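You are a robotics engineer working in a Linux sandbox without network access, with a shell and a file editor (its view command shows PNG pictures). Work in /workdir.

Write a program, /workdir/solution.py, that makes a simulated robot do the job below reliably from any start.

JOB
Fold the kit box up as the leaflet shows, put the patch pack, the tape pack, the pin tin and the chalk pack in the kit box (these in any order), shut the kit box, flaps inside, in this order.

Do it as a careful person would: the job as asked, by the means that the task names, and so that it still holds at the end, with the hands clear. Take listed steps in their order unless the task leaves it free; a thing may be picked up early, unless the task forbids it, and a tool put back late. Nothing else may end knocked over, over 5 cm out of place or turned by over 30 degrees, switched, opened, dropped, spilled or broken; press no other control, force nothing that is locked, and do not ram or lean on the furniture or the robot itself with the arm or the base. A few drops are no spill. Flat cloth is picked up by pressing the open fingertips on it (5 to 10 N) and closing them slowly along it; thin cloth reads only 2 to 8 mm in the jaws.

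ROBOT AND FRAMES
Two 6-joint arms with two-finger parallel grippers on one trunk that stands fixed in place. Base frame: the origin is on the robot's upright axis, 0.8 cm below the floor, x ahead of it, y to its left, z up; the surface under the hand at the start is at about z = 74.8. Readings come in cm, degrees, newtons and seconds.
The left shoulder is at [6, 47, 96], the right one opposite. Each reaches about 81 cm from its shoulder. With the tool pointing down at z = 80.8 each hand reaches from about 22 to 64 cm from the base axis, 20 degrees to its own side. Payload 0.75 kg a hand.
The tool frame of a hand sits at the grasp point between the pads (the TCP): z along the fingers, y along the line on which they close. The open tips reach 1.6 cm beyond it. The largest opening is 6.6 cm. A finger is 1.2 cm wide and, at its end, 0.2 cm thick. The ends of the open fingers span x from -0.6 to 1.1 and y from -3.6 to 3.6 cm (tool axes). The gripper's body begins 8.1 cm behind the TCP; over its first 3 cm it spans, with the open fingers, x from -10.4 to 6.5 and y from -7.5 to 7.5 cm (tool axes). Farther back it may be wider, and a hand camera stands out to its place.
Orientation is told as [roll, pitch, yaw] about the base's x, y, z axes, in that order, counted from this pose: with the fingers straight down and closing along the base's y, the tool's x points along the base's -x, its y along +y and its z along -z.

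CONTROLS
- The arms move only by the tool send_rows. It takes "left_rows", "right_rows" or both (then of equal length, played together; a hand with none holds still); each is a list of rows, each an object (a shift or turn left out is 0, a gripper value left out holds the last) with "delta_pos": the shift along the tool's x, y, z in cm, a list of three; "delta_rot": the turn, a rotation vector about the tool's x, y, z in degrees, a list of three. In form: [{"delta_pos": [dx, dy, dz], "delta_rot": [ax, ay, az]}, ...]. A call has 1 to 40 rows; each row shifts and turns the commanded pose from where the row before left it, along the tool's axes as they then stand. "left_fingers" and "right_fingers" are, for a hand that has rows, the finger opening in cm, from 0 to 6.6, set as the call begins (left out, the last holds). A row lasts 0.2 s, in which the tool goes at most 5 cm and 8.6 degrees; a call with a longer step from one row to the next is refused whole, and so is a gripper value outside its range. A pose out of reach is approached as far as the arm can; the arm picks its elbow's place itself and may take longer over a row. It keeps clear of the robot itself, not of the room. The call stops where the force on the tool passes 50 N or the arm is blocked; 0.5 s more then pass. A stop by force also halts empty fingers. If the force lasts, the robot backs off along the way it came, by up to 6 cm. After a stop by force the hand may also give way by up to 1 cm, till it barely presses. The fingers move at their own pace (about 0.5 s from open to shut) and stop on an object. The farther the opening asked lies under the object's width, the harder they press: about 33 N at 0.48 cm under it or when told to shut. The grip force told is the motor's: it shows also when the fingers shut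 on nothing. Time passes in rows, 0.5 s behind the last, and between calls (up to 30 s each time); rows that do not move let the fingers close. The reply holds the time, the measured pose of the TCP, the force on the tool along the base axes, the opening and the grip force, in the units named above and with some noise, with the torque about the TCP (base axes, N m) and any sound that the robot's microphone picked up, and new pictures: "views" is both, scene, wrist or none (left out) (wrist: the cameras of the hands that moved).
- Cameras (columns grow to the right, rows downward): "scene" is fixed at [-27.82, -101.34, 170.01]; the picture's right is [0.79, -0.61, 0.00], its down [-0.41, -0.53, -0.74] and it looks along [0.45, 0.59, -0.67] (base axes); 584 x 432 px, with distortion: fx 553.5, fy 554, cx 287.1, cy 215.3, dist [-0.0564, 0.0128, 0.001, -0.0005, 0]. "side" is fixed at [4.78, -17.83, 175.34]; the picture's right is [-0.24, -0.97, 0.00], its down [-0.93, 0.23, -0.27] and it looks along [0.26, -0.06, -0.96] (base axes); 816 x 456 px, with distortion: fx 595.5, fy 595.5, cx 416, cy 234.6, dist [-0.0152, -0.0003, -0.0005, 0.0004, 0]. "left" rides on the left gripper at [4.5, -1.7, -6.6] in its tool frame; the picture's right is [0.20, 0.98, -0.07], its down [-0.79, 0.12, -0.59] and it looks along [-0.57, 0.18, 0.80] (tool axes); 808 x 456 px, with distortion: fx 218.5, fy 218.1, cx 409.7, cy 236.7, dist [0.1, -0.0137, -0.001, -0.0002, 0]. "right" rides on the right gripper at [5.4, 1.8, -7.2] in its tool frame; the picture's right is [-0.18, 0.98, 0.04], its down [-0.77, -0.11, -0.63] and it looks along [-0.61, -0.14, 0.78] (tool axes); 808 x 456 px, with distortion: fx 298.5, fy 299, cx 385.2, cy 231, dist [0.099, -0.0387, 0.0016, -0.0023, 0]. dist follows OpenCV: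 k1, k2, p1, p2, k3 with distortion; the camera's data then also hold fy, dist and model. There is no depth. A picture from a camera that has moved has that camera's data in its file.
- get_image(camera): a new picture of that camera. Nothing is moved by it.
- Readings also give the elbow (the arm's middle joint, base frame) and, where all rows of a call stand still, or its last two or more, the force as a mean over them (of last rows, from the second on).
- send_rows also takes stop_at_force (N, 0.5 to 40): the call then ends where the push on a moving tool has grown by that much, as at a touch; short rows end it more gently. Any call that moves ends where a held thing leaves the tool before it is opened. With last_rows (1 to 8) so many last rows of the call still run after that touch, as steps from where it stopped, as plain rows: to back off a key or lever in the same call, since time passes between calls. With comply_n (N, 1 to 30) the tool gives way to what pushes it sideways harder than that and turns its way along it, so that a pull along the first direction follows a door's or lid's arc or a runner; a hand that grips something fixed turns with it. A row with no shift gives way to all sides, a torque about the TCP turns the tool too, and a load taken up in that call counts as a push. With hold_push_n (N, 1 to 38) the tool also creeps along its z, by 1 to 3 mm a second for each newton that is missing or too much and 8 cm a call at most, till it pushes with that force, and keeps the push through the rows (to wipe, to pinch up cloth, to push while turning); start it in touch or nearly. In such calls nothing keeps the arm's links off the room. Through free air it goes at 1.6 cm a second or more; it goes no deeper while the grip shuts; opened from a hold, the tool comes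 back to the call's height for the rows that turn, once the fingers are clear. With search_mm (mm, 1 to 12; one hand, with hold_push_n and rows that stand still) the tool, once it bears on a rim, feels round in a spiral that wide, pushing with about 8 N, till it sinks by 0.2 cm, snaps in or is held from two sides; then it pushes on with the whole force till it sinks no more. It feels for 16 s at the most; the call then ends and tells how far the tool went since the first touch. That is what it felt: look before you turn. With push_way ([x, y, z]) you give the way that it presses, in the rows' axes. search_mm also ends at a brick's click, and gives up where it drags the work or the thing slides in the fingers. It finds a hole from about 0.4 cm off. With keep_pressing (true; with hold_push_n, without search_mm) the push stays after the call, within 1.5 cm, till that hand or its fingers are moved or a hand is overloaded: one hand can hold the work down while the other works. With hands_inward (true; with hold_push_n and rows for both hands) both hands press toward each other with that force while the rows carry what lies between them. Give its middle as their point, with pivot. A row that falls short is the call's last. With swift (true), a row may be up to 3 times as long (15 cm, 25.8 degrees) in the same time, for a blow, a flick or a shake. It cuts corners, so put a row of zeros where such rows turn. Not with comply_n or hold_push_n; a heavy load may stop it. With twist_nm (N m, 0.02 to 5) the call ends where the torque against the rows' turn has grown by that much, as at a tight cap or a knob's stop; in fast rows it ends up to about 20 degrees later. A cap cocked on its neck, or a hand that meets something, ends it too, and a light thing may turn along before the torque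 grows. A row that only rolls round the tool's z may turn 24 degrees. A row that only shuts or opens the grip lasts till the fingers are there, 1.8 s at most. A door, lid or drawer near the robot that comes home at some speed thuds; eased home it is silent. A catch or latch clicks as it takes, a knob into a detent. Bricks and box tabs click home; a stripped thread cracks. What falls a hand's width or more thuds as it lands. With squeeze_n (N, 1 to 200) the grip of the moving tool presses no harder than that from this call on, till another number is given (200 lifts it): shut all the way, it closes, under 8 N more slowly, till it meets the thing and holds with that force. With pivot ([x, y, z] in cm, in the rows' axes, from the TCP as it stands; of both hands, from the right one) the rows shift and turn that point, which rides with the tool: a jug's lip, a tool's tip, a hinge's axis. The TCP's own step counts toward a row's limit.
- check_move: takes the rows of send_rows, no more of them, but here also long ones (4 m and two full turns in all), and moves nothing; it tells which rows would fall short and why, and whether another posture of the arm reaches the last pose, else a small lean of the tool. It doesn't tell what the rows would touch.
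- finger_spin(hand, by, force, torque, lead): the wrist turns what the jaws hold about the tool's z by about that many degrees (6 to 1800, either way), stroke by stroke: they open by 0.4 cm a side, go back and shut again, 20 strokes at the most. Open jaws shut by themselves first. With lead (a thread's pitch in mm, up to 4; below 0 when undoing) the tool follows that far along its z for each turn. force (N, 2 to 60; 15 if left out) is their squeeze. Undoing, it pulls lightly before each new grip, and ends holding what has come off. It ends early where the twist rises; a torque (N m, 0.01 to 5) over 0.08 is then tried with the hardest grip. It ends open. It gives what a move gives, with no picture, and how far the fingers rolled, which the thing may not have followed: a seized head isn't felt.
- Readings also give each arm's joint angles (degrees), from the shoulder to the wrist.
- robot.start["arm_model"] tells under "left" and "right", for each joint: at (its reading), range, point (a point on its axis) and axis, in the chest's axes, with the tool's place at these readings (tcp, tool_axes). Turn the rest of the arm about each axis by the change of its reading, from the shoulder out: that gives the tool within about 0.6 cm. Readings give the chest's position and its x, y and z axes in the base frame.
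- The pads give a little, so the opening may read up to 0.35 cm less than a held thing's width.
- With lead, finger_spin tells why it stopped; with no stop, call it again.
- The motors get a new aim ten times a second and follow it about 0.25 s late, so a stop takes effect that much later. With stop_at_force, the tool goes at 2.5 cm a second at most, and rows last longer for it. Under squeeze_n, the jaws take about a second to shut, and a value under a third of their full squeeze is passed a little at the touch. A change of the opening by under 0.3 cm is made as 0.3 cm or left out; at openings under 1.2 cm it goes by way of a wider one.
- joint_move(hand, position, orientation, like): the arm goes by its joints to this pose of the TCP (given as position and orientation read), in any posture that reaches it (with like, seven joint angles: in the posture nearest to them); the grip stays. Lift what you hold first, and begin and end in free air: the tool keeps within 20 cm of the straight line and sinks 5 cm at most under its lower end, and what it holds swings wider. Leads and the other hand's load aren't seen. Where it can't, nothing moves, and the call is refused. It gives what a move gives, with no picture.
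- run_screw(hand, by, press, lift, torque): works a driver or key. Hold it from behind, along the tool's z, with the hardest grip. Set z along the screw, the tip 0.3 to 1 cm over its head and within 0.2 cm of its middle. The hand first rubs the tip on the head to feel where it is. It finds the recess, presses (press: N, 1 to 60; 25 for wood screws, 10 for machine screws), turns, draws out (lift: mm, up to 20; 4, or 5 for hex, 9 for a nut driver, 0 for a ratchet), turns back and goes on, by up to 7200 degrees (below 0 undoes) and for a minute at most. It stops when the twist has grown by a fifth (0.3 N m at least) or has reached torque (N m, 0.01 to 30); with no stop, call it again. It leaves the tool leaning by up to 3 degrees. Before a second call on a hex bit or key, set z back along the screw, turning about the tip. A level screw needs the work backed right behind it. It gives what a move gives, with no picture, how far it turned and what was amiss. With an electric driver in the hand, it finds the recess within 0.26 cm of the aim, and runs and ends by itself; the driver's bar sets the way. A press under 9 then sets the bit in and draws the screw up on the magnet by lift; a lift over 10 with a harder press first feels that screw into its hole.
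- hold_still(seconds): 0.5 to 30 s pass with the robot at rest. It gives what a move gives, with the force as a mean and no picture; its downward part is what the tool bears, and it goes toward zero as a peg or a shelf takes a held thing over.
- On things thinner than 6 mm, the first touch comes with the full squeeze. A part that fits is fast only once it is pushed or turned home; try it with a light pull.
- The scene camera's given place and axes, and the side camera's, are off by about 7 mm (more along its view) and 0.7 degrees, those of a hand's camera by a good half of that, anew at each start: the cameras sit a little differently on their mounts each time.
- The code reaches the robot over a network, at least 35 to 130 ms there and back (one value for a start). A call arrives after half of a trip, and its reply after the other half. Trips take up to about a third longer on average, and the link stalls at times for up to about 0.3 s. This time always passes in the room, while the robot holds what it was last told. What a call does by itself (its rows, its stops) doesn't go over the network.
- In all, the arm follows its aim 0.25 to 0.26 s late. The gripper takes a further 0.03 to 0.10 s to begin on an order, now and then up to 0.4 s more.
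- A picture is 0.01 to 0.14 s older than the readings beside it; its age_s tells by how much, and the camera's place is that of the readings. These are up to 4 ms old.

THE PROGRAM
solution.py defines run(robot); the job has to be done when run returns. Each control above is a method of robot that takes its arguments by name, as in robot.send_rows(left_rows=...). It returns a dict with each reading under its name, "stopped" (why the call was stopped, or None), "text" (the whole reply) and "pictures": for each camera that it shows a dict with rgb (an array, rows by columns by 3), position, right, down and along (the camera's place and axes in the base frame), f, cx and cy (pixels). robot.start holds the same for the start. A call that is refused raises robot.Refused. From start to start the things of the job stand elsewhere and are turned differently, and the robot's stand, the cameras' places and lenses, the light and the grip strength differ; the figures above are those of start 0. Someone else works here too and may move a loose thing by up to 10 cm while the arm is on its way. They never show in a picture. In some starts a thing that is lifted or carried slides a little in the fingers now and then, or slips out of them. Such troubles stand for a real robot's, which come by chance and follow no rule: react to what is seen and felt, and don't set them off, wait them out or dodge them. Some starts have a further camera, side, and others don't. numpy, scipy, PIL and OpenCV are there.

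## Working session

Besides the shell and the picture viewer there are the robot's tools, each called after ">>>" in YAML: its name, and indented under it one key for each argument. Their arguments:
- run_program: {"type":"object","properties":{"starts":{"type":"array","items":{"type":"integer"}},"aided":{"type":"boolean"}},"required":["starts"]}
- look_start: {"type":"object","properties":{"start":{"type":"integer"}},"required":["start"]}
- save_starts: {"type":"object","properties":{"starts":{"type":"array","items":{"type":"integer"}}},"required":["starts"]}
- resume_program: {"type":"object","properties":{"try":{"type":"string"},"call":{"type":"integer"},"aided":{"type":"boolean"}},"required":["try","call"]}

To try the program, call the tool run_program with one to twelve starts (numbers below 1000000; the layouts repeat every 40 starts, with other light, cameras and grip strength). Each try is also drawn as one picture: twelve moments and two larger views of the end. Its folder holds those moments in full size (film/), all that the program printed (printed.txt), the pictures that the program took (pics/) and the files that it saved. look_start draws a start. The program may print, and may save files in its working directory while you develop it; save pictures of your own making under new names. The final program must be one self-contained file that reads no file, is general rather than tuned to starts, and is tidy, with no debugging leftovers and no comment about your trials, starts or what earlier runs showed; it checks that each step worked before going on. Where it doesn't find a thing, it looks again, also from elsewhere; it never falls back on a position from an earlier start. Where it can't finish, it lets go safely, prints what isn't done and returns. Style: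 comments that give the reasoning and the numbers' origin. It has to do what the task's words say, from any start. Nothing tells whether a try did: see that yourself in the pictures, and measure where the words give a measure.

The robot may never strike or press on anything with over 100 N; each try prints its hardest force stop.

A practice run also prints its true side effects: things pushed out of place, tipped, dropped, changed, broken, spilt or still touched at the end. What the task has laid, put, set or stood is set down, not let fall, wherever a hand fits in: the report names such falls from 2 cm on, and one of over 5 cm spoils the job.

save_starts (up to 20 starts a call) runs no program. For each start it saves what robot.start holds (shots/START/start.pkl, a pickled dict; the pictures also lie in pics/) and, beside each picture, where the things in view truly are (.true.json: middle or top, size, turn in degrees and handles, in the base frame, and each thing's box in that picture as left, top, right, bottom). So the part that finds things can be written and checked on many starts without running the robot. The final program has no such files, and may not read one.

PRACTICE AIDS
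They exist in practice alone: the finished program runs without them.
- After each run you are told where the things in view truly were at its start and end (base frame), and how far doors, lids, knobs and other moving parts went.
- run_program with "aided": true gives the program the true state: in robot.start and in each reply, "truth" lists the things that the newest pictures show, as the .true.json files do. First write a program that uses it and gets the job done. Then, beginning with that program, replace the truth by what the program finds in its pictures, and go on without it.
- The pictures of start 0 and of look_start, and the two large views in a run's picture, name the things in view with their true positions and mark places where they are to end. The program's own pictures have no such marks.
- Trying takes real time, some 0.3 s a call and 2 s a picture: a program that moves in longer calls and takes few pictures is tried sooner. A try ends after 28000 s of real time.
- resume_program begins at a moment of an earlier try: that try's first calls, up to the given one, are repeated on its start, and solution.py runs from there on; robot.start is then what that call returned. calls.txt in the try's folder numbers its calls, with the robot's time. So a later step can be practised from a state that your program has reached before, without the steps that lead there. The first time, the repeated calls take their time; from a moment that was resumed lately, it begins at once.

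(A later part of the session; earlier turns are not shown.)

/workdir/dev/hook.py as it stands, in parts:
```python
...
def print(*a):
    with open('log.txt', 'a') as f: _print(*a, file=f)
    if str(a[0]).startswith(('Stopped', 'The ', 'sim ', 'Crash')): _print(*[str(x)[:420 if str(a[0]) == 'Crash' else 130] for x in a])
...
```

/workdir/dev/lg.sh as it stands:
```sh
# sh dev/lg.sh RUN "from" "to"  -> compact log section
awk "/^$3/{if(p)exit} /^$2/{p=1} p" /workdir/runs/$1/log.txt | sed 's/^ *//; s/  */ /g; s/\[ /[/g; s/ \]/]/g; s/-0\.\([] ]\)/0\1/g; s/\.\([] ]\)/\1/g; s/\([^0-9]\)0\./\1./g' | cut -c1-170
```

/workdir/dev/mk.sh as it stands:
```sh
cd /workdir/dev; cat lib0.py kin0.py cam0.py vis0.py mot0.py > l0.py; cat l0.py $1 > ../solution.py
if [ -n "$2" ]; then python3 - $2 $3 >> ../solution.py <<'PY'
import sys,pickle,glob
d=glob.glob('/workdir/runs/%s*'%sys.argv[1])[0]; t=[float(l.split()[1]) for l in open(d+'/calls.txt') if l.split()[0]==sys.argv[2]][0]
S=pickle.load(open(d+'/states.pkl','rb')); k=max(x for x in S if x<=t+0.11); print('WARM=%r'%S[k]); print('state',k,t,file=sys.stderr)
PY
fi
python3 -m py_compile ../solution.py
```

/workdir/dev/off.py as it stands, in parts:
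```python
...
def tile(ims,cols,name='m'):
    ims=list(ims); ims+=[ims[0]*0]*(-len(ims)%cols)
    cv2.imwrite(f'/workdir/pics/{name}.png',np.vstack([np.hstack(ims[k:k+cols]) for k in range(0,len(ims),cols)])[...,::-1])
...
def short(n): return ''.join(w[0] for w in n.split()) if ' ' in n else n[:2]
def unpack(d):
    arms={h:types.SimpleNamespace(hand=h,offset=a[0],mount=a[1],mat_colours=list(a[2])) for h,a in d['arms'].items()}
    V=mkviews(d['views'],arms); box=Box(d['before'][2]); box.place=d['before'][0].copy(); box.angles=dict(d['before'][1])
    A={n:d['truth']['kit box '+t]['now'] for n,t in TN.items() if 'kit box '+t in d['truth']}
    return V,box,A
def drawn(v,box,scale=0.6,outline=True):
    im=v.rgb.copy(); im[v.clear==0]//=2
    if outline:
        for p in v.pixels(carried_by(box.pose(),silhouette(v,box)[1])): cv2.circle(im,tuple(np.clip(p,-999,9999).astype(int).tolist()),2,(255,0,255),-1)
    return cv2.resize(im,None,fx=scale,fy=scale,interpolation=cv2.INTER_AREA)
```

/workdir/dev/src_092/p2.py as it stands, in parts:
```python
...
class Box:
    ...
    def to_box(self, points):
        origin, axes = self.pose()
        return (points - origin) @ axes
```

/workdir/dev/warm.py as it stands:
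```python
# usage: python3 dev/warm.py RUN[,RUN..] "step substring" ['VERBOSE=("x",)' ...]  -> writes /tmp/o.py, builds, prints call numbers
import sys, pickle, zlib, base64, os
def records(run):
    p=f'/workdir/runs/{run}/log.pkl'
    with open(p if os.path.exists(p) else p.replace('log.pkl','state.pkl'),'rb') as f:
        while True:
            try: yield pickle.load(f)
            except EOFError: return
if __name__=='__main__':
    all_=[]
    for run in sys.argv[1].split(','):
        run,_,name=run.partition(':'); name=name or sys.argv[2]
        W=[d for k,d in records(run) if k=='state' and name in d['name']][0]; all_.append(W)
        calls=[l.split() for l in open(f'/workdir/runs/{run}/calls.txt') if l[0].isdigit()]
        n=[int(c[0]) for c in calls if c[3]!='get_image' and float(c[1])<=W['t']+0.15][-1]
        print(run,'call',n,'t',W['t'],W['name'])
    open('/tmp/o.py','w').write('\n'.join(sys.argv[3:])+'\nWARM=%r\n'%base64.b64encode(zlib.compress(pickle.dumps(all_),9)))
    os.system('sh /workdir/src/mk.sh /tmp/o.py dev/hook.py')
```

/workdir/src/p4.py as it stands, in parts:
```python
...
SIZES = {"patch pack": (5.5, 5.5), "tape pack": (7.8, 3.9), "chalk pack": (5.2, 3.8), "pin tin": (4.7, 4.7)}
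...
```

```bash
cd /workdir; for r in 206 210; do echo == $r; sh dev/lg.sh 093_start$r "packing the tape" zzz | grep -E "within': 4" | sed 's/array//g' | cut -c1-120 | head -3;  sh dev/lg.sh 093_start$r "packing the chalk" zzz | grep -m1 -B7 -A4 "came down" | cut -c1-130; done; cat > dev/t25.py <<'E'
# 'near' views of a step: python3 dev/t25.py substr n RUN...
exec(open('/workdir/dev/off.py').read())
ims=[]
for run in sys.argv[3:]:
    D=[d for k,d in records(run) if k=='near' and sys.argv[1] in d['step']]
    (v,),box,A=unpack(D[int(sys.argv[2])]); ims.append(drawn(v,box,.9)); print(run,box.place,{short(n):int(a) for n,a in A.items()})
    for n in SIZES: print(n,box.to_box(np.array(D[-1]['truth'][n]['centre'])),round(D[-1]['truth'][n]['yaw']-box.place[2]),end='; ')
    print(box.to_box(np.array(D[-1]['truth']['kit box']['centre'])))
tile(ims,2)
E
python3 dev/t25.py chalk 1 093_start206 093_start210
```

```text
== 206
find ('tape pack',) {'within': 4} True ('ta', ([36.5, 5.2]), 36, 7.6, 3.8, 'd', ([.6, .7]))
find ('pin tin',) {'within': 4} True ('pi', ([43.6, 4.7]), 135, 4.7, 4.7, 'd', ([-.5, .1]))
find ('patch pack',) {'within': 4} True ('pa', ([38.8, .5]), 128, 5.5, 5.4, 'd', ([-.2, .5]))
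m l [38.7 33.8 .6] e[.3 -.2 .2] F[-2 2 6] w3.59/7 t.4 
m l [38.6 33.8 3.7] e[.2 -.2 .1] F[3 -1 -3] w3.59/7 t.4 
m l [3.6 -3.5 7.8] e[-.1 0 -.1] F[0 7 0] w3.59/7 t.2 
m l [3.7 -3.6 3.6] e[0 -.1 0] F[-1 -2 2] w3.59/7 t.1 
m l [3.8 -4.2 2.4] e[.1 -.7 1.7] F[-1 7 19] w3.59/7 t.3 
w l [3.8 -4.2 2.4] e[.1 -.8 1.7] F[0 7 19] w3.59/7 t.4 
m l [38.6 34 .6] e[.2 0 .2] F[-5 3 11] w3.59/7 t.0 
the chalk pack came down on something
m l [38.4 33.8 .6] e[0 -.2 .2] F[-9 2 16] w5.43/0 t-.2 
m l [38.4 34.2 8.8] e[0 .2 -.2] F[-1 0 -2] w5.59/0 t-.0 
[2757] look .49 [39.8 4.2 39.2] d[.2 -.2 .3] |
find ('chalk pack',) {'within': 12} True ('ch', array([47.8, 55.2]), 149, 5.4, 3.9, 'd', array([-.1, .1]))
== 210
find ('tape pack',) {'within': 4} True ('ta', ([34.8, 5.1]), 15, 7.7, 3.8, 'd', ([.3, .4]))
find ('pin tin',) {'within': 4} True ('pi', ([41.9, 2]), 135, 4.3, 4.3, 'd', ([-.1, .3]))
find ('patch pack',) {'within': 4} True ('pa', ([35.4, -.4]), 16, 5.7, 5.7, 'd', ([-.3, .1]))
m l [17.4 7.9 .3] e[.1 .2 -.1] F[-4 4 3] w3.96/8 t-.1 
m l [17.3 8.1 3.7] e[0 .3 0] F[0 0 -3] w3.96/8 t.0 
m l [3.7 -3.4 7.7] e[0 .1 -.2] F[-3 6 0] w3.96/7 t-.0 
m l [3.7 -3.4 3.6] e[0 .1 0] F[-1 0 2] w3.96/8 t.1 
m l [3.9 -4.2 2.5] e[.2 -.8 1.7] F[-2 6 19] w3.96/8 t.6 
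w l [3.9 -4.3 2.5] e[.2 -.8 1.7] F[-2 5 18] w3.96/8 t.6 
m l [17.2 8 .1] e[-.1 .2 -.3] F[-5 5 3] w3.96/8 t.8 
the chalk pack came down on something
m l [17.2 8.1 .1] e[-.1 .3 -.3] F[-2 0 4] w5.88/0 t.9 
m l [17.3 7.9 9.3] e[-.1 .1 .3] F[1 0 -2] w5.96/0 t-.2 
[2131] look .59 [37.8 3.1 15.3] d[.1 -.2 .5] |
find ('chalk pack',) {'within': 12} True ('ch', array([52.1, 15.1]), 32, 5.4, 4.0, 'd', array([-.2, .1]))
093_start206 [39.77  4.17 39.24] {'fr': 89, 'ri': 78, 'in': 100, 'ba': 41, 'li': 6, 'tu': 97, 'fs': 88, 'ffe': 89, 'fbe': 93, 'fw': 60, 'ns': 88, 'nfe': 89, 'nbe': 94, 'nw': 62}
patch pack [-3.29 -5.67  1.04] -179; tape pack [-2.1  -0.57  0.94] -2; chalk pack [ 3.75 -5.74  8.04] -89; pin tin [ 3.31 -5.64  1.04] 137; [-0.35 -3.16 -0.06]
093_start210 [38.6   1.64 17.59] {'fr': 89, 'ri': 92, 'in': 86, 'ba': 40, 'li': 5, 'tu': 100, 'fs': 89, 'ffe': 89, 'fbe': 93, 'fw': 63, 'ns': 89, 'nfe': 89, 'nbe': 93, 'nw': 64}
patch pack [-3.33 -2.55  1.24] 0; tape pack [-2.39  2.71  1.14] -180; chalk pack [ 3.39 -3.21  8.54] 85; pin tin [ 3.37 -2.26  1.24] 141; [-0.3   0.05  0.14]
```

View /workdir/pics/m.png

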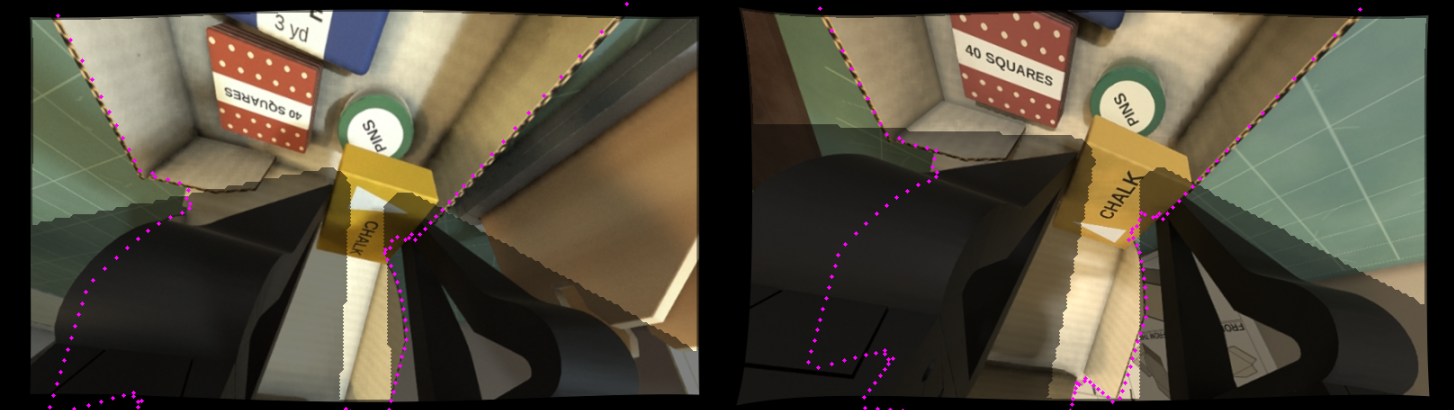

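```bash
cd /workdir; ls; ls src dev | head -100; wc -l src/*.py; cat src/mk.sh
```

```text
__pycache__
dev
pics
runs
shots
solution.py
src
start0
dev:
a3.py
a4.py
a5.py
a6.py
a7.py
a8.py
a9.py
cal2.pkl
cam0.py
dry.py
dry.sh
dry2.py
dry3.py
e1.py
e10.py
e11.py
e12.py
e13.py
e14.py
e15.py
e16.py
e17.py
e18.py
e19.py
e2.py
e20.py
e21.py
e22.py
e23.py
e24.py
e25.py
e26.py
e27.py
e28.py
e29.py
e3.py
e30.py
e31.py
e32.py
e4.py
e5.py
e6.py
e7.py
e8.py
e9.py
hook.py
kin0.py
l0.py
lab1.py
lg.sh
lib0.py
mk.sh
mock.py
mont.py
mot0.py
off.py
pk.py
pk2.py
plot.py
s1.py
sb.sh
sm.sh
src_086
src_091
src_092
sub.py
t1.py
t10.py
t11.py
t12.py
t13.py
t14.py
t15.py
t16.py
t17.py
t18.py
t19.py
t2.py
t20.py
t21.py
t22.py
t23.py
t24.py
t25.py
t3.py
t4.py
t5.py
t6.py
t7.py
t8.py
t9.py
top.py
vis0.py
warm.py
wi.sh

src:
mk.sh
p1.py
   400 src/p1.py
   142 src/p2.py
   103 src/p3.py
   309 src/p4.py
   157 src/p5.py
   509 src/p6.py
   146 src/p7.py
   208 src/p8.py
   263 src/p9.py
  2237 total
# usage: sh src/mk.sh [hook.py ...]
cd /workdir; cat src/p1.py src/p2.py src/p3.py src/p4.py src/p5.py src/p6.py src/p7.py src/p8.py src/p9.py "$@" > solution.py; python3 -m py_compile solution.py
```

```bash
cd /workdir; cat src/p6.py
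```

```text
# ---------------------------------------------------------------- the folding steps
# All poses in this part are in the box frame.

# One hand's share in a step: the poses that it goes through, and what they were made from.
Part = namedtuple("Part", "hand choice poses opening")


def bent(out, degrees):
    """The direction of a panel that lay towards `out` and is bent up by so many degrees."""
    return out * cos(degrees) + UP * sin(degrees)


def slanted(tilt, roll):
    """Tool axes with the fingers tilted towards +Y; at roll 0 they close along X."""
    return turn(EX, tilt) @ turn(UP, roll) @ frame(-UP, EX)


def on_panel(angles, name, point):
    """Where a point, given on the flat blank, is when that panel is folded."""
    origin, axes = panel_poses(angles)[name]
    return origin + axes @ point


def holding_down(hand, y, tilts):
    """The ways for a shut hand to pin the flat card; a tilted fingertip stands on its corner."""
    axes = [slanted(tilt, roll) for tilt, roll in product(tilts, (0, 90, 180, 270))]
    return [Part(hand, None, [(EY * y + UP * (CARD + 0.5 * abs(a[2, 0])), a)], 0) for a in axes]


class Step:
    """A step of the leaflet.

    `peak` holds the angles to which it bends its creases, `result` those that they
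    spring back to, `least` those that the next steps can do with, and `scans` all
    that a look afterwards has to reckon with.
    """
    name, peak, result, least, scans = "", {}, {}, {}, []
    rounds = 1           # how often it has to be done when all goes well
    slant = 0            # how far off plumb the look afterwards has to be
    drift = 0            # how far the step before drags the box, which then has to stay there
    may_unfold = False   # whether card may spring up between the jaws as they let go
    stays = None         # the hand that keeps hold till the next step takes over

    def roles(self, angles):
        """For each hand that is needed, the parts that it could play."""
        raise NotImplementedError

    def shortfall(self, scene):
        return max(least - scene.box.angles[name] for name, least in self.least.items())


class Crease(Step):
    """One finger pins the card inside the crease while the other draws the panel's edge over it.

    The jaws span little more than the panel, so this takes several rounds: the
    steeper the panel stands, the farther inside the first finger can be set.
    """
    rounds = 3

    def __init__(self, panel, middle, peak, least):
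        self.name, self.panel = f"folding up the {panel}", panel
        self.peak, self.result, self.least = {panel: peak}, {panel: 0.6 * peak}, {panel: least}
        self.scans = [{panel: range(0, 112, 3)}]
        _, self.out, at, self.width, _ = PANELS[panel]
        self.crease = self.out * at + EY * middle

    def pose(self, flip, inset, tilt, opening):
        across = bent(self.out, tilt)
        pinned = self.crease - self.out * inset + UP * 0.25
        return pinned + across * opening / 2, frame(-bent(self.out, tilt + 90), flip * across)

    def roles(self, angles):
        first = 6.2 - self.width
        stages = (first, 0, OPEN), (first, 30, OPEN), (first, 50, OPEN), (3.2, 0, OPEN), (3.2, 45, 2.5)
        return [[Part(hand, flip, [self.pose(flip, *stage) for stage in stages], OPEN)
                 for hand, flip in product(HANDS, (1, -1))]]

    def run(self, job, part):
        start = job.box.angles[self.panel]
        if start < 17:
            self.lever(job, part.hand, part.choice)
        else:
            self.draw_over(job, part.hand, part.choice, start)

    def lever(self, job, hand, flip):
        """Nothing gets under a flat panel: squeeze against its edge and tip the hand.

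        A new crease yields at about 6 N on the edge, which poor pads (friction 0.3) only give if
        the outer fingertip catches below the edge. So the hand is skewed till one corner of that
        tip is both lowest and foremost, and dips it into the table before it tips the other way.
        The inner finger bears the squeeze only if the arm pushes hard and leans inwards.
        """
        drive, inset = job.drive, 6.2 - self.width

        def pose(tilt, opening):
            point, axes = self.pose(flip, inset, tilt, opening)
            return point, axes @ turn(EY + flip * UP, 4)

        job.press(hand, pose(-0.8, OPEN), OPEN, 30)
        drive.arms[hand].force -= job.box.pose()[1] @ self.out * 7
        drive.move(hand, fingers=0, squeeze_n=6, still=8)
        span = drive.opening(hand)
        for tilt, push in ((-2.4, 30), (-3.5, 30), (-3.5, 39), (-3.5, 39)):   # the inner finger lifts: hold the jaws
            drive.keep_push(hand, push)
            job.move(hand, pose(tilt, span), fingers=span)
        for tilt in (-2.4, -1.7, -0.7, *range(1, 18, 2), *range(21, 46, 3)):
            drive.keep_push(hand, 37)
            squeeze = np.interp(tilt, (-2.4, 1, 7, 15, 40), (6, 11, 15, 15, 7))   # once tipped, the push squeezes too
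            job.move(hand, pose(tilt, drive.opening(hand)), fingers=0, squeeze_n=float(squeeze))
            if drive.opening(hand) < self.width - 0.6:
                drive.rise(hand, 3)
                raise Setback("the panel's edge slipped off the finger")
        drive.wait(5)
        for opening in (drive.opening(hand) + 0.4, OPEN):   # opening drives the lower finger into the table
            drive.arms[hand].force *= 0.5
            job.move(hand, pose(45, opening), fingers=opening, still=2)
        job.move(hand, *[pose(tilt, OPEN) for tilt in range(40, -1, -5)])

    def strokes(self, start, inset):
        """Tilts and openings at which the panel's edge stays on one spot of the outer pad."""
        on_pad, strokes = self.width * sin(start) - 0.1, [(0, inset + self.width * cos(start))]
        for angle in np.linspace(start, self.peak[self.panel], 9)[1:]:
            edge = self.out * inset + bent(self.out, angle) * self.width
            rolling = np.degrees(np.arctan2(edge[2], edge @ self.out) - np.arcsin(min(on_pad / norm(edge), 1)))
            if rolling > 48 and angle < 103:   # the hand can tip no farther, and the edge would jam
                break
            tilt = min(max(rolling, angle - 85, strokes[-1][0]), strokes[-1][0] + 12, 45)
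            strokes.append((tilt, max(edge @ bent(self.out, tilt), inset * sin(angle) / sin(angle - tilt))))
        return strokes

    def draw_over(self, job, hand, flip, start):
        inset = min(6.1 - self.width * cos(start), 4.3)
        strokes = self.strokes(start, inset)
        job.press(hand, self.pose(flip, inset, 0, OPEN), OPEN, 26)
        for tilt, opening in strokes:   # the jaws only push when asked for less than is between them
            job.drive.keep_push(hand, 26)
            job.move(hand, self.pose(flip, inset, tilt, opening - 0.2), fingers=opening - 0.4, squeeze_n=9, degrees=3)
        job.drive.wait(8)
        for tilt, opening in strokes[:1:-1]:   # ease it back, or it would fling the blank about
            job.drive.keep_push(hand, 12)
            job.move(hand, self.pose(flip, inset, tilt, opening), fingers=opening)


class Ear(Step):
    """The outer finger sweeps an ear round its upright crease while the other hand pins the blank.

    It pushes low down and with its flat inner face: pushed at the top, the side wall
    would lean in and jam the ear on the floor.
    """
    OPENING = 4.5

    def __init__(self, side, end):
        self.panel, self.wall = f"{side} {end} ear", f"{side} side"
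        self.name = f"turning in the {self.panel}"
        self.peak, self.result = {self.panel: 160}, {self.wall: 83, self.panel: 93}
        self.least = {self.wall: 72, self.panel: 86}
        self.scans = [{self.wall: range(35, 96, 3), self.panel: range(0, 112, 3)}]
        self.x, self.y = (1 if side == "far" else -1), (1 if end == "front" else -1)

    def pose(self, axes, angle):
        """The fingertip 4.2 cm out along the ear, half a finger behind it and 7 mm over the floor."""
        angles = {**dict.fromkeys(PANELS, 0), self.wall: 80, self.panel: angle}
        foot = on_panel(angles, self.panel, (9.2 * self.x, 12 * self.y, -0.5))
        return foot * (1, 1, 0) + UP - EX * self.x * self.OPENING / 2, axes

    def righting(self, axes, leaning_at):
        """Come down outside the side wall's top edge, well clear of the ear, and push the wall upright."""
        outside = 9.7 + WALL * cos(leaning_at)
        return [(np.array([self.x * (x - self.OPENING / 2), 1 + 3 * self.y, z]), axes)
                for x, z in ((outside, 7.5), (outside, 3.5 * sin(leaning_at)), (8.7, 3.5))]

    def roles(self, angles):
        if self.y > 0:
            holds, hand, tilts = holding_down("right", -7, (15, 30, 40)), "left", (-4, -15)
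        else:
            holds, hand, tilts = holding_down("left", 7, (-15, -30, -40)), "right", (12, 28)
        pushes = []
        for axes in (slanted(tilt, roll) for tilt, roll in product(tilts, (0, 180))):
            sweep = [self.pose(axes, angle) for angle in (-30, 45, 100, 160)]
            pushes.append(Part(hand, axes, sweep + self.righting(axes, 65), self.OPENING))
        return [holds, pushes]

    def stand_wall_up(self, job, push, leaning_at):
        path = self.righting(push.choice, leaning_at)
        job.move(push.hand, *path, step=1.2)
        job.drive.wait(8)
        job.move(push.hand, *path[::-1])

    def run(self, job, hold, push):
        def arc(start, end):
            return [self.pose(push.choice, angle) for angle in np.linspace(start, end, 14)]

        job.press(hold.hand, hold.poses[0], 0, 24)
        sweep, back = arc(min(job.box.angles[self.panel], 85) - 30, self.peak[self.panel]), arc(150, 70)
        job.approach(push.hand, sweep[0], self.OPENING)
        if job.box.angles[self.wall] < 74:
            self.stand_wall_up(job, push, job.box.angles[self.wall] - 5)
        job.move(push.hand, shifted(sweep[0], UP * 6.5), *sweep, step=1)
        job.drive.wait(9)
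        job.move(push.hand, *back, shifted(back[-1], UP * 6.5))
        self.stand_wall_up(job, push, 65)   # the ear has pushed it out that far


class LiftFront(Step):
    """Lift the front wall by the standing inner wall, so that a finger will fit under it."""
    name = "lifting the front wall"
    peak, result, least = {"front": 62}, {"front": 33}, {"front": 20}
    scans = [{"front": range(0, 61, 4), "inner": range(40, 91, 5)}]

    @staticmethod
    def pose(flip, front):
        upright = 78 + 0.4 * front   # the soft inner crease gives, so the hand need not turn fully
        root = EY * 8.16 + UP * CARD / 2 + bent(EY, front) * 5.98
        return root + bent(EY, upright) * 1.5, frame(-bent(EY, upright), flip * EY)

    def roles(self, angles):
        return [holding_down("right", -3.5, (28, 38)),
                [Part("left", flip, [self.pose(flip, a) for a in (0, 62)], 3) for flip in (1, -1)]]

    def run(self, job, hold, lift):
        job.press("right", hold.poses[0], 0, 22)
        arc = [self.pose(lift.choice, a) for a in np.linspace(job.box.angles["front"], self.peak["front"], 12)]
        job.approach("left", arc[0], 4.5)
        job.pinch("left", arc[0], 12)
        job.move("left", *arc)
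        job.drive.wait(8)
        job.move("left", *[self.pose(lift.choice, a) for a in (55, 48, 41, 34)])
        job.drive.move("left", fingers=4.5, still=2)


class RollFront(Step):
    """Roll the front wall over the ears, and press it down till its tabs click into the floor.

    The left hand's jaws are a fork: the outer finger stands the wall up and backs it,
    the inner one draws the inner wall over and down. The right hand pins the blank
    meanwhile, and then presses on the fold that the fork holds together.
    """
    name, may_unfold = "locking the front wall", True
    result = peak = dict.fromkeys(
        ("front", "rim", "inner", "far side", "near side", "far front ear", "near front ear"), 90)
    scans = [{"front": range(20, 91, 5), "rim": (0, 20, 40, 60, 85), "inner": (65, 80, 95)},
             {"far side": range(70, 91, 4)}, {"near side": range(70, 91, 4)}]
    UNLOCKED = {"front": 51, "rim": 30, "inner": 75, "far side": 83, "near side": 83}   # as it springs back
    # Height of the outer fingertip, tilt and opening. The jaws narrow while they are still
    # high, so that the inner fingertip lands on the inner wall's face and not on its edge.
    OVER = ((5.2, 48, 4.2), (3.8, 45, 4.6), (3.6, 30, 4.2), (3.4, 22, 4.0), (3.2, 15, 3.7),
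            (3.0, 5, 3.4), (2.5, 0, 2.8), (1.7, 0, 2.4), (1.7, 0, 1.6), (1.7, 0, 0.8))

    @staticmethod
    def fork(flip, y, z, tilt, opening):
        return np.array([3, y, z]) - bent(EY, -tilt) * opening / 2, frame(-bent(EY, 90 - tilt), flip * EY)

    def roles(self, angles):
        stages = (16, 1, 40, OPEN), (8.1, 5.2, 48, OPEN), (8.5, 2.5, 0, 2.8)
        on_fold = [(np.array([-7, 7.75, 5.85]), turn(EY, -lean) @ slanted(tilt, roll))
                   for (tilt, lean), roll in product(((15, 28), (30, 15), (28, 28)), (0, 180))]
        return [[hold._replace(poses=hold.poses + [pose, shifted(pose, (-1.5, 0, -4))])   # the command for 40 N
                 for pose, hold in product(on_fold, holding_down("right", -3.5, [33]))],
                [Part("left", flip, [self.fork(flip, *stage) for stage in stages], 4) for flip in (1, -1)]]

    def shortfall(self, scene):
        return max(80 - scene.box.angles["front"], 3 * (not scene.box.locked))

    def run(self, job, hold, roll):
        box, drive = job.box, job.drive
        again = int(box.angles["rim"] + box.angles["inner"] > 85)   # the outer finger would ride up on a bent rim
        if box.angles["front"] < 80:
            drive.clicks = 0
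        job.press("right", hold.poses[0], 0, 22)
        self.stand_up(job, roll.choice, self.OVER[again][0] - 0.2)
        try:
            self.roll_over(job, roll.choice, self.OVER[again:])
            box.angles.update(self.result)
            drive.rise("right", 9)
            self.press_home(job, hold.poses[1], roll.choice)
        finally:
            if not drive.clicks:
                box.angles.update(self.UNLOCKED)

    def stand_up(self, job, flip, height):
        front = np.clip(job.box.angles["front"], 30, 60)
        round_the_rim = [(front, 9.2, 25), (front - 8, 8.4, 30), (front - 23, 6.5, 35)]
        rising = np.linspace((front - 20, 4.2, 35), (92, height, 48), 6)
        path = [self.fork(flip, 8.31 + radius * cos(angle), CARD / 2 + radius * sin(angle), tilt, OPEN)
                for angle, radius, tilt in [*round_the_rim, *rising]]
        job.approach("left", path[0], OPEN, height=3)
        job.move("left", *path, step=0.7)
        job.drive.settle("left", most=2)
        job.drive.move("left")
        job.drive.wait(5)

    def roll_over(self, job, flip, stages):
        drive = job.drive
        for z, tilt, opening in stages:
            job.move("left", self.fork(flip, 8.3, z, tilt, opening), fingers=opening, squeeze_n=200,
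                     step=0.4, degrees=3, still=2)
            for _ in range(3 if opening < 3 else 9):   # it creeps over the ears' top edges
                if drive.held_up("left") > 0.65:
                    drive.wait(5)
            if drive.opening("left") > opening + 0.9 or drive.held_up("left") > 2.2:
                raise Setback("the inner wall is stuck")

    def press_home(self, job, on_fold, flip):
        """Only the fold's inner 5 mm give leverage; a new look and the fork's place both tell where they are.

        If the fork holds lightly, the tabs click at 20 to 33 N and are home by 36 N. The robot stops at 50 N.
        """
        drive, box, across = job.drive, job.box, 0

        def tip(hand):
            return box.to_box(drive.at(hand)[0])

        for _ in range(3):
            drive.move("left", squeeze_n=8)
            refit([job.approach("right", shifted(on_fold, on_fold[1][:, 2] * (-4, -4, 0)), 0)], box)
            aim = shifted(on_fold, EY * (across + (tip("left")[1] - 0.12 - on_fold[0][1]) / 2))
            drive.press("right", box.to_world(aim), 15)
            for push in (22, 28, 33, 36, 39, 41, 41):
                drive.keep_push("right", push)
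                drive.move("right", still=2)
                drive.wait(2)
                slid_off = tip("right")[2] < WALL - 0.6
                if slid_off or drive.clicks and push > 35:
                    break
            across += 0.25 if slid_off and tip("right")[1] < aim[0][1] else -0.25
            drive.move("left", fingers=1.6, still=2)
            drive.wait(5)
            box.locked = drive.clicks > 0 and push > 30
            drive.rise("right", 5, backing=2.4)   # straight above, its bracket would meet the left forearm
            if box.locked:
                return
            self.roll_over(job, flip, self.OVER[-2:])
        raise Setback("the tabs did not click")


def on_lid(back, total, along, inside, x=0.0):
    """A point so far along the lid and off its inner face; total = back wall's angle + lid's."""
    crease = np.array([x, -8.16, CARD / 2]) + bent(-EY, back) * WALL
    return crease + bent(-EY, total) * along + bent(-EY, total + 90) * inside


def on_wing(side, flip, back, total, wing, slant, out=3.3):
    """Jaws on the front corner of a wing that is bent by `wing` degrees; at slant 0 they lie along the lid."""
    along = bent(-EY, total)
    across = side * EX * cos(wing) + bent(-EY, total + 90) * sin(wing)
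    axes = frame(-along * cos(slant) - across * sin(slant), flip * np.cross(along, across))
    return on_lid(back, total, 12.3, 0, side * 8.2) + across * out + axes[:, 2], axes


class RaiseLid(Step):
    """Stand the back wall and the lid up by a wing; they spring back far enough to pack the box."""
    name = "raising the back wall and the lid"
    peak, result = {"back": 90, "lid": 20}, {"back": 44, "lid": 3}
    scans = [{"back": range(0, 70, 6), "lid": np.arange(-12, 60, 1.5)}]

    @staticmethod
    def pose(choice, back, total, out=3.3):
        """The hand turns with the lid till it leans `most` degrees; then the wing turns between the pads."""
        side, flip, most = choice
        return on_wing(side, flip, back, total, 68, min(55, most - total), out)

    def roles(self, angles):
        return [holding_down("left", 1.5, (-30, -38)),
                [Part("right", choice, [self.pose(choice, *stage) for stage in np.linspace((0, 0), (92, 109), 3)], 3)
                 for choice in product((1, -1), (1, -1), (110, 98))]]

    def shortfall(self, scene):
        return 36 - scene.box.lid_angles()[1]

    def run(self, job, hold, lift):
        job.press("left", hold.poses[0], 0, 16)
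        start = job.box.lid_angles()
        job.approach("right", self.pose(lift.choice, *start), 4, height=6)
        job.pinch("right", self.pose(lift.choice, *start), 8)
        for back, total, seconds in ((10, 28, 0.5), (92, 109, 9), (47, 53, 0.5)):
            goal = back, total + 5 * min(job.rounds, 2)
            job.move("right", *[self.pose(lift.choice, *at) for at in np.linspace(start, goal, 8)], step=1)
            job.drive.wait(seconds)
            start = goal
        job.drive.move("right", fingers=3, still=2)
        job.move("right", self.pose(lift.choice, *start, out=8))


class WingsIn(Step):
    """Turn the springy wings in and lower the lid till the side walls hold them.

    The left hand leads the lid by the near wing. A lid that leans back would only push the box
    along, so the right hand holds the box till the lid is over it, and then presses the far wing in.
    """
    name, stays = "bringing the lid's wings inside", "left"   # smooth wings would slide out again
    peak, result = {"back": 85, "lid": 19}, {"back": 85, "lid": 66, "far wing": 86, "near wing": 86}
    scans = [{"back": range(24, 91, 6), "lid": np.arange(0, 92, 1.5)},
             {"tuck": range(0, 112, 4)}, {"far wing": range(40, 92, 4)}, {"near wing": range(40, 92, 4)}]
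    # The back wall's angle, the lid's, how far the box is dragged, and the left hand's slant.
    # The wings pass the back ears only if the back wall stands upright: the drag and a hand that
    # turns ahead of the lid both pull it up. The slant also keeps the inner finger off the tuck flap.
    OVER = 85, 104, 0, 12
    DOWN = (85, 104, 0, 22), (90, 117, 1.5, 26), (90, 130, 3, 30), (90, 143, 3, 19), (90, 155, 3, 7)

    @staticmethod
    def leading(flip, wing, back, total, drag, slant):
        return shifted(on_wing(-1, flip, back, total, wing, slant), EY * drag)

    @staticmethod
    def pressing(axes, x, back, total, drag, _):
        return on_lid(back, total, 10.3, 2.6, x) + EY * drag, axes

    def roles(self, angles):
        leads, presses = [], []
        for slant, flip in product((50, 65, 80), (1, -1)):
            start = angles["back"], angles["back"] + angles["lid"], 0, slant
            stages = (60, *start), (60, *self.OVER), (104, *self.DOWN[1]), (104, *self.DOWN[-1])
            leads.append(Part("left", (flip, slant), [self.leading(flip, *stage) for stage in stages], 3))
        for tilt in (0, 12):   # leaning outwards, and turned so that its bracket is out of the lid's way
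            axes = frame(turn(EX, tilt) @ bent(-EX, -60), turn(UP, 150) @ EX)
            poses = [(np.array(tip), axes) for tip in ((6.5, 7.6, WALL + CARD + 0.1), (12, 4, 9))]
            poses += [self.pressing(axes, 13, *self.OVER), self.pressing(axes, 11.5, *self.DOWN[-1])]
            presses.append(Part("right", axes, poses, 0))
        return [presses, leads]

    def shortfall(self, scene):
        return max((72, 125) - scene.box.lid_angles())

    def run(self, job, press, lead):
        box, drive, (flip, slant) = job.box, job.drive, lead.choice
        on_rim, *to_the_wing, _ = press.poses
        near, far = np.clip([box.angles["near wing"], box.angles["far wing"]], 52, 68)
        back, total = box.lid_angles()
        start = back, total, 0, np.interp(total, (47, self.OVER[1]), (slant, self.OVER[3]))
        swing = [self.leading(flip, near, *stage) for stage in np.linspace(start, self.OVER, 8)]

        def together(stages, wing, newtons):
            drive.arms["right"].force = box.pose()[1] @ -EX * newtons
            drive.move_both({"left": [box.to_world(self.leading(flip, wing, *stage)) for stage in stages],
                             "right": [box.to_world(self.pressing(press.choice, 8.2, *stage)) for stage in stages]},
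                            step=0.5, degrees=3)

        job.press("right", on_rim, 0, 14)
        job.approach("left", swing[0], 4, height=6)
        job.pinch("left", swing[0], 16)
        job.move("left", *swing, step=1)
        drive.rise("right", 1.5)
        job.move("right", *to_the_wing, self.pressing(press.choice, 8.6 + 3 * cos(far), *self.OVER))
        together(self.DOWN[:1], 85, 0)
        for squeeze in ((98, 4.5), (104, 6.5)):   # side walls that lean in let a wing pass only if it is past square
            together(self.DOWN[1:-1], *squeeze)
            if drive.held_up("left") < 1.5:
                break
        else:
            together(self.DOWN[1::-1], 85, 0)
            raise Setback("a wing stands on its side wall")
        together(self.DOWN[-1:], *squeeze)
        together(self.DOWN[-1:], 90, 0)
        drive.move("right", shifted(drive.aim("right"), box.pose()[1] @ EX * 3.3))
        box.place = drifted(box.place, Shut.drift)


class Shut(Step):
    """Lower the lid while the left hand steers the tuck flap past the front wall, and press it home."""
    name, slant, drift = "shutting the lid", 55, 3
    result = peak = {"back": 89, "lid": 91}
    scans = WingsIn.scans[:1]

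    @staticmethod
    def on_top(axes, total):
        return on_lid(90, total, 9, -0.2), axes

    @staticmethod
    def on_tuck(axes, total, tuck):
        """Half a finger's thickness makes 12 degrees at the middle of the flap."""
        return on_lid(90, total, 15.35 + 2.45 * cos(tuck - 12), 2.45 * sin(tuck - 12)), axes

    def roles(self, angles):
        tops = [slanted(tilt, roll) for tilt, roll in product((20, 35), (0, 70, 110, 180, 250, 290))]
        return [[Part("right", axes, [self.on_top(axes, total) for total in (130, 182)], 0) for axes in tops],
                [Part("left", axes, [self.on_tuck(axes, 157, 50), self.on_tuck(axes, 168, 108)], 3)
                 for axes in (slanted(-55, 180), slanted(-55, 0))]]

    def shortfall(self, scene):
        return 177 - scene.box.lid_angles()[1]

    def run(self, job, top, tuck):
        drive, start = job.drive, job.box.lid_angles()[1]
        if start < 125:
            raise Undone("the wings have slid out")
        if "left" in job.pilot.at_work:   # nobody has moved what that hand is holding
            job.doubted = job.box.place
        job.approach("right", self.on_top(top.choice, start - 8), 0, height=4)
        job.move("right", self.on_top(top.choice, start - 8), self.on_top(top.choice, start + 2), step=0.5)
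        if "left" in job.pilot.at_work:
            loose = shifted(drive.aim("left"), job.box.pose()[1] @ EX * -0.6)   # the inner finger has no room to open
            drive.move("left", loose, fingers=1.5, still=2)
            drive.move("left", shifted(loose, -loose[1][:, 2] * 7), step=1)
        if start < 168:   # from 163 degrees on, the flap's edge is below the wall's top
            job.move("right", self.on_top(top.choice, 157), step=0.5)
            job.box.angles.update(back=90, lid=67)
            job.approach("left", self.on_tuck(tuck.choice, 157, 50), 3, height=4)
            job.move("left", *[self.on_tuck(tuck.choice, 157, angle) for angle in (50, 80, 108)], step=0.5)
            drive.move_both({"left": [job.box.to_world(self.on_tuck(tuck.choice, 168, 108))],
                             "right": [job.box.to_world(self.on_top(top.choice, 168))]}, step=0.4)
            if drive.held_up("right") > 0.5:
                raise Setback("the tuck flap stands on the front wall")
            job.move("left", shifted(self.on_tuck(tuck.choice, 168, 108), EY * 7 + UP * 6))
        job.move("right", *[self.on_top(top.choice, total) for total in (168, 174, 180, 184)], step=0.3)
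        drive.keep_push("right", 10)
        drive.move("right")
        drive.wait(12)
```

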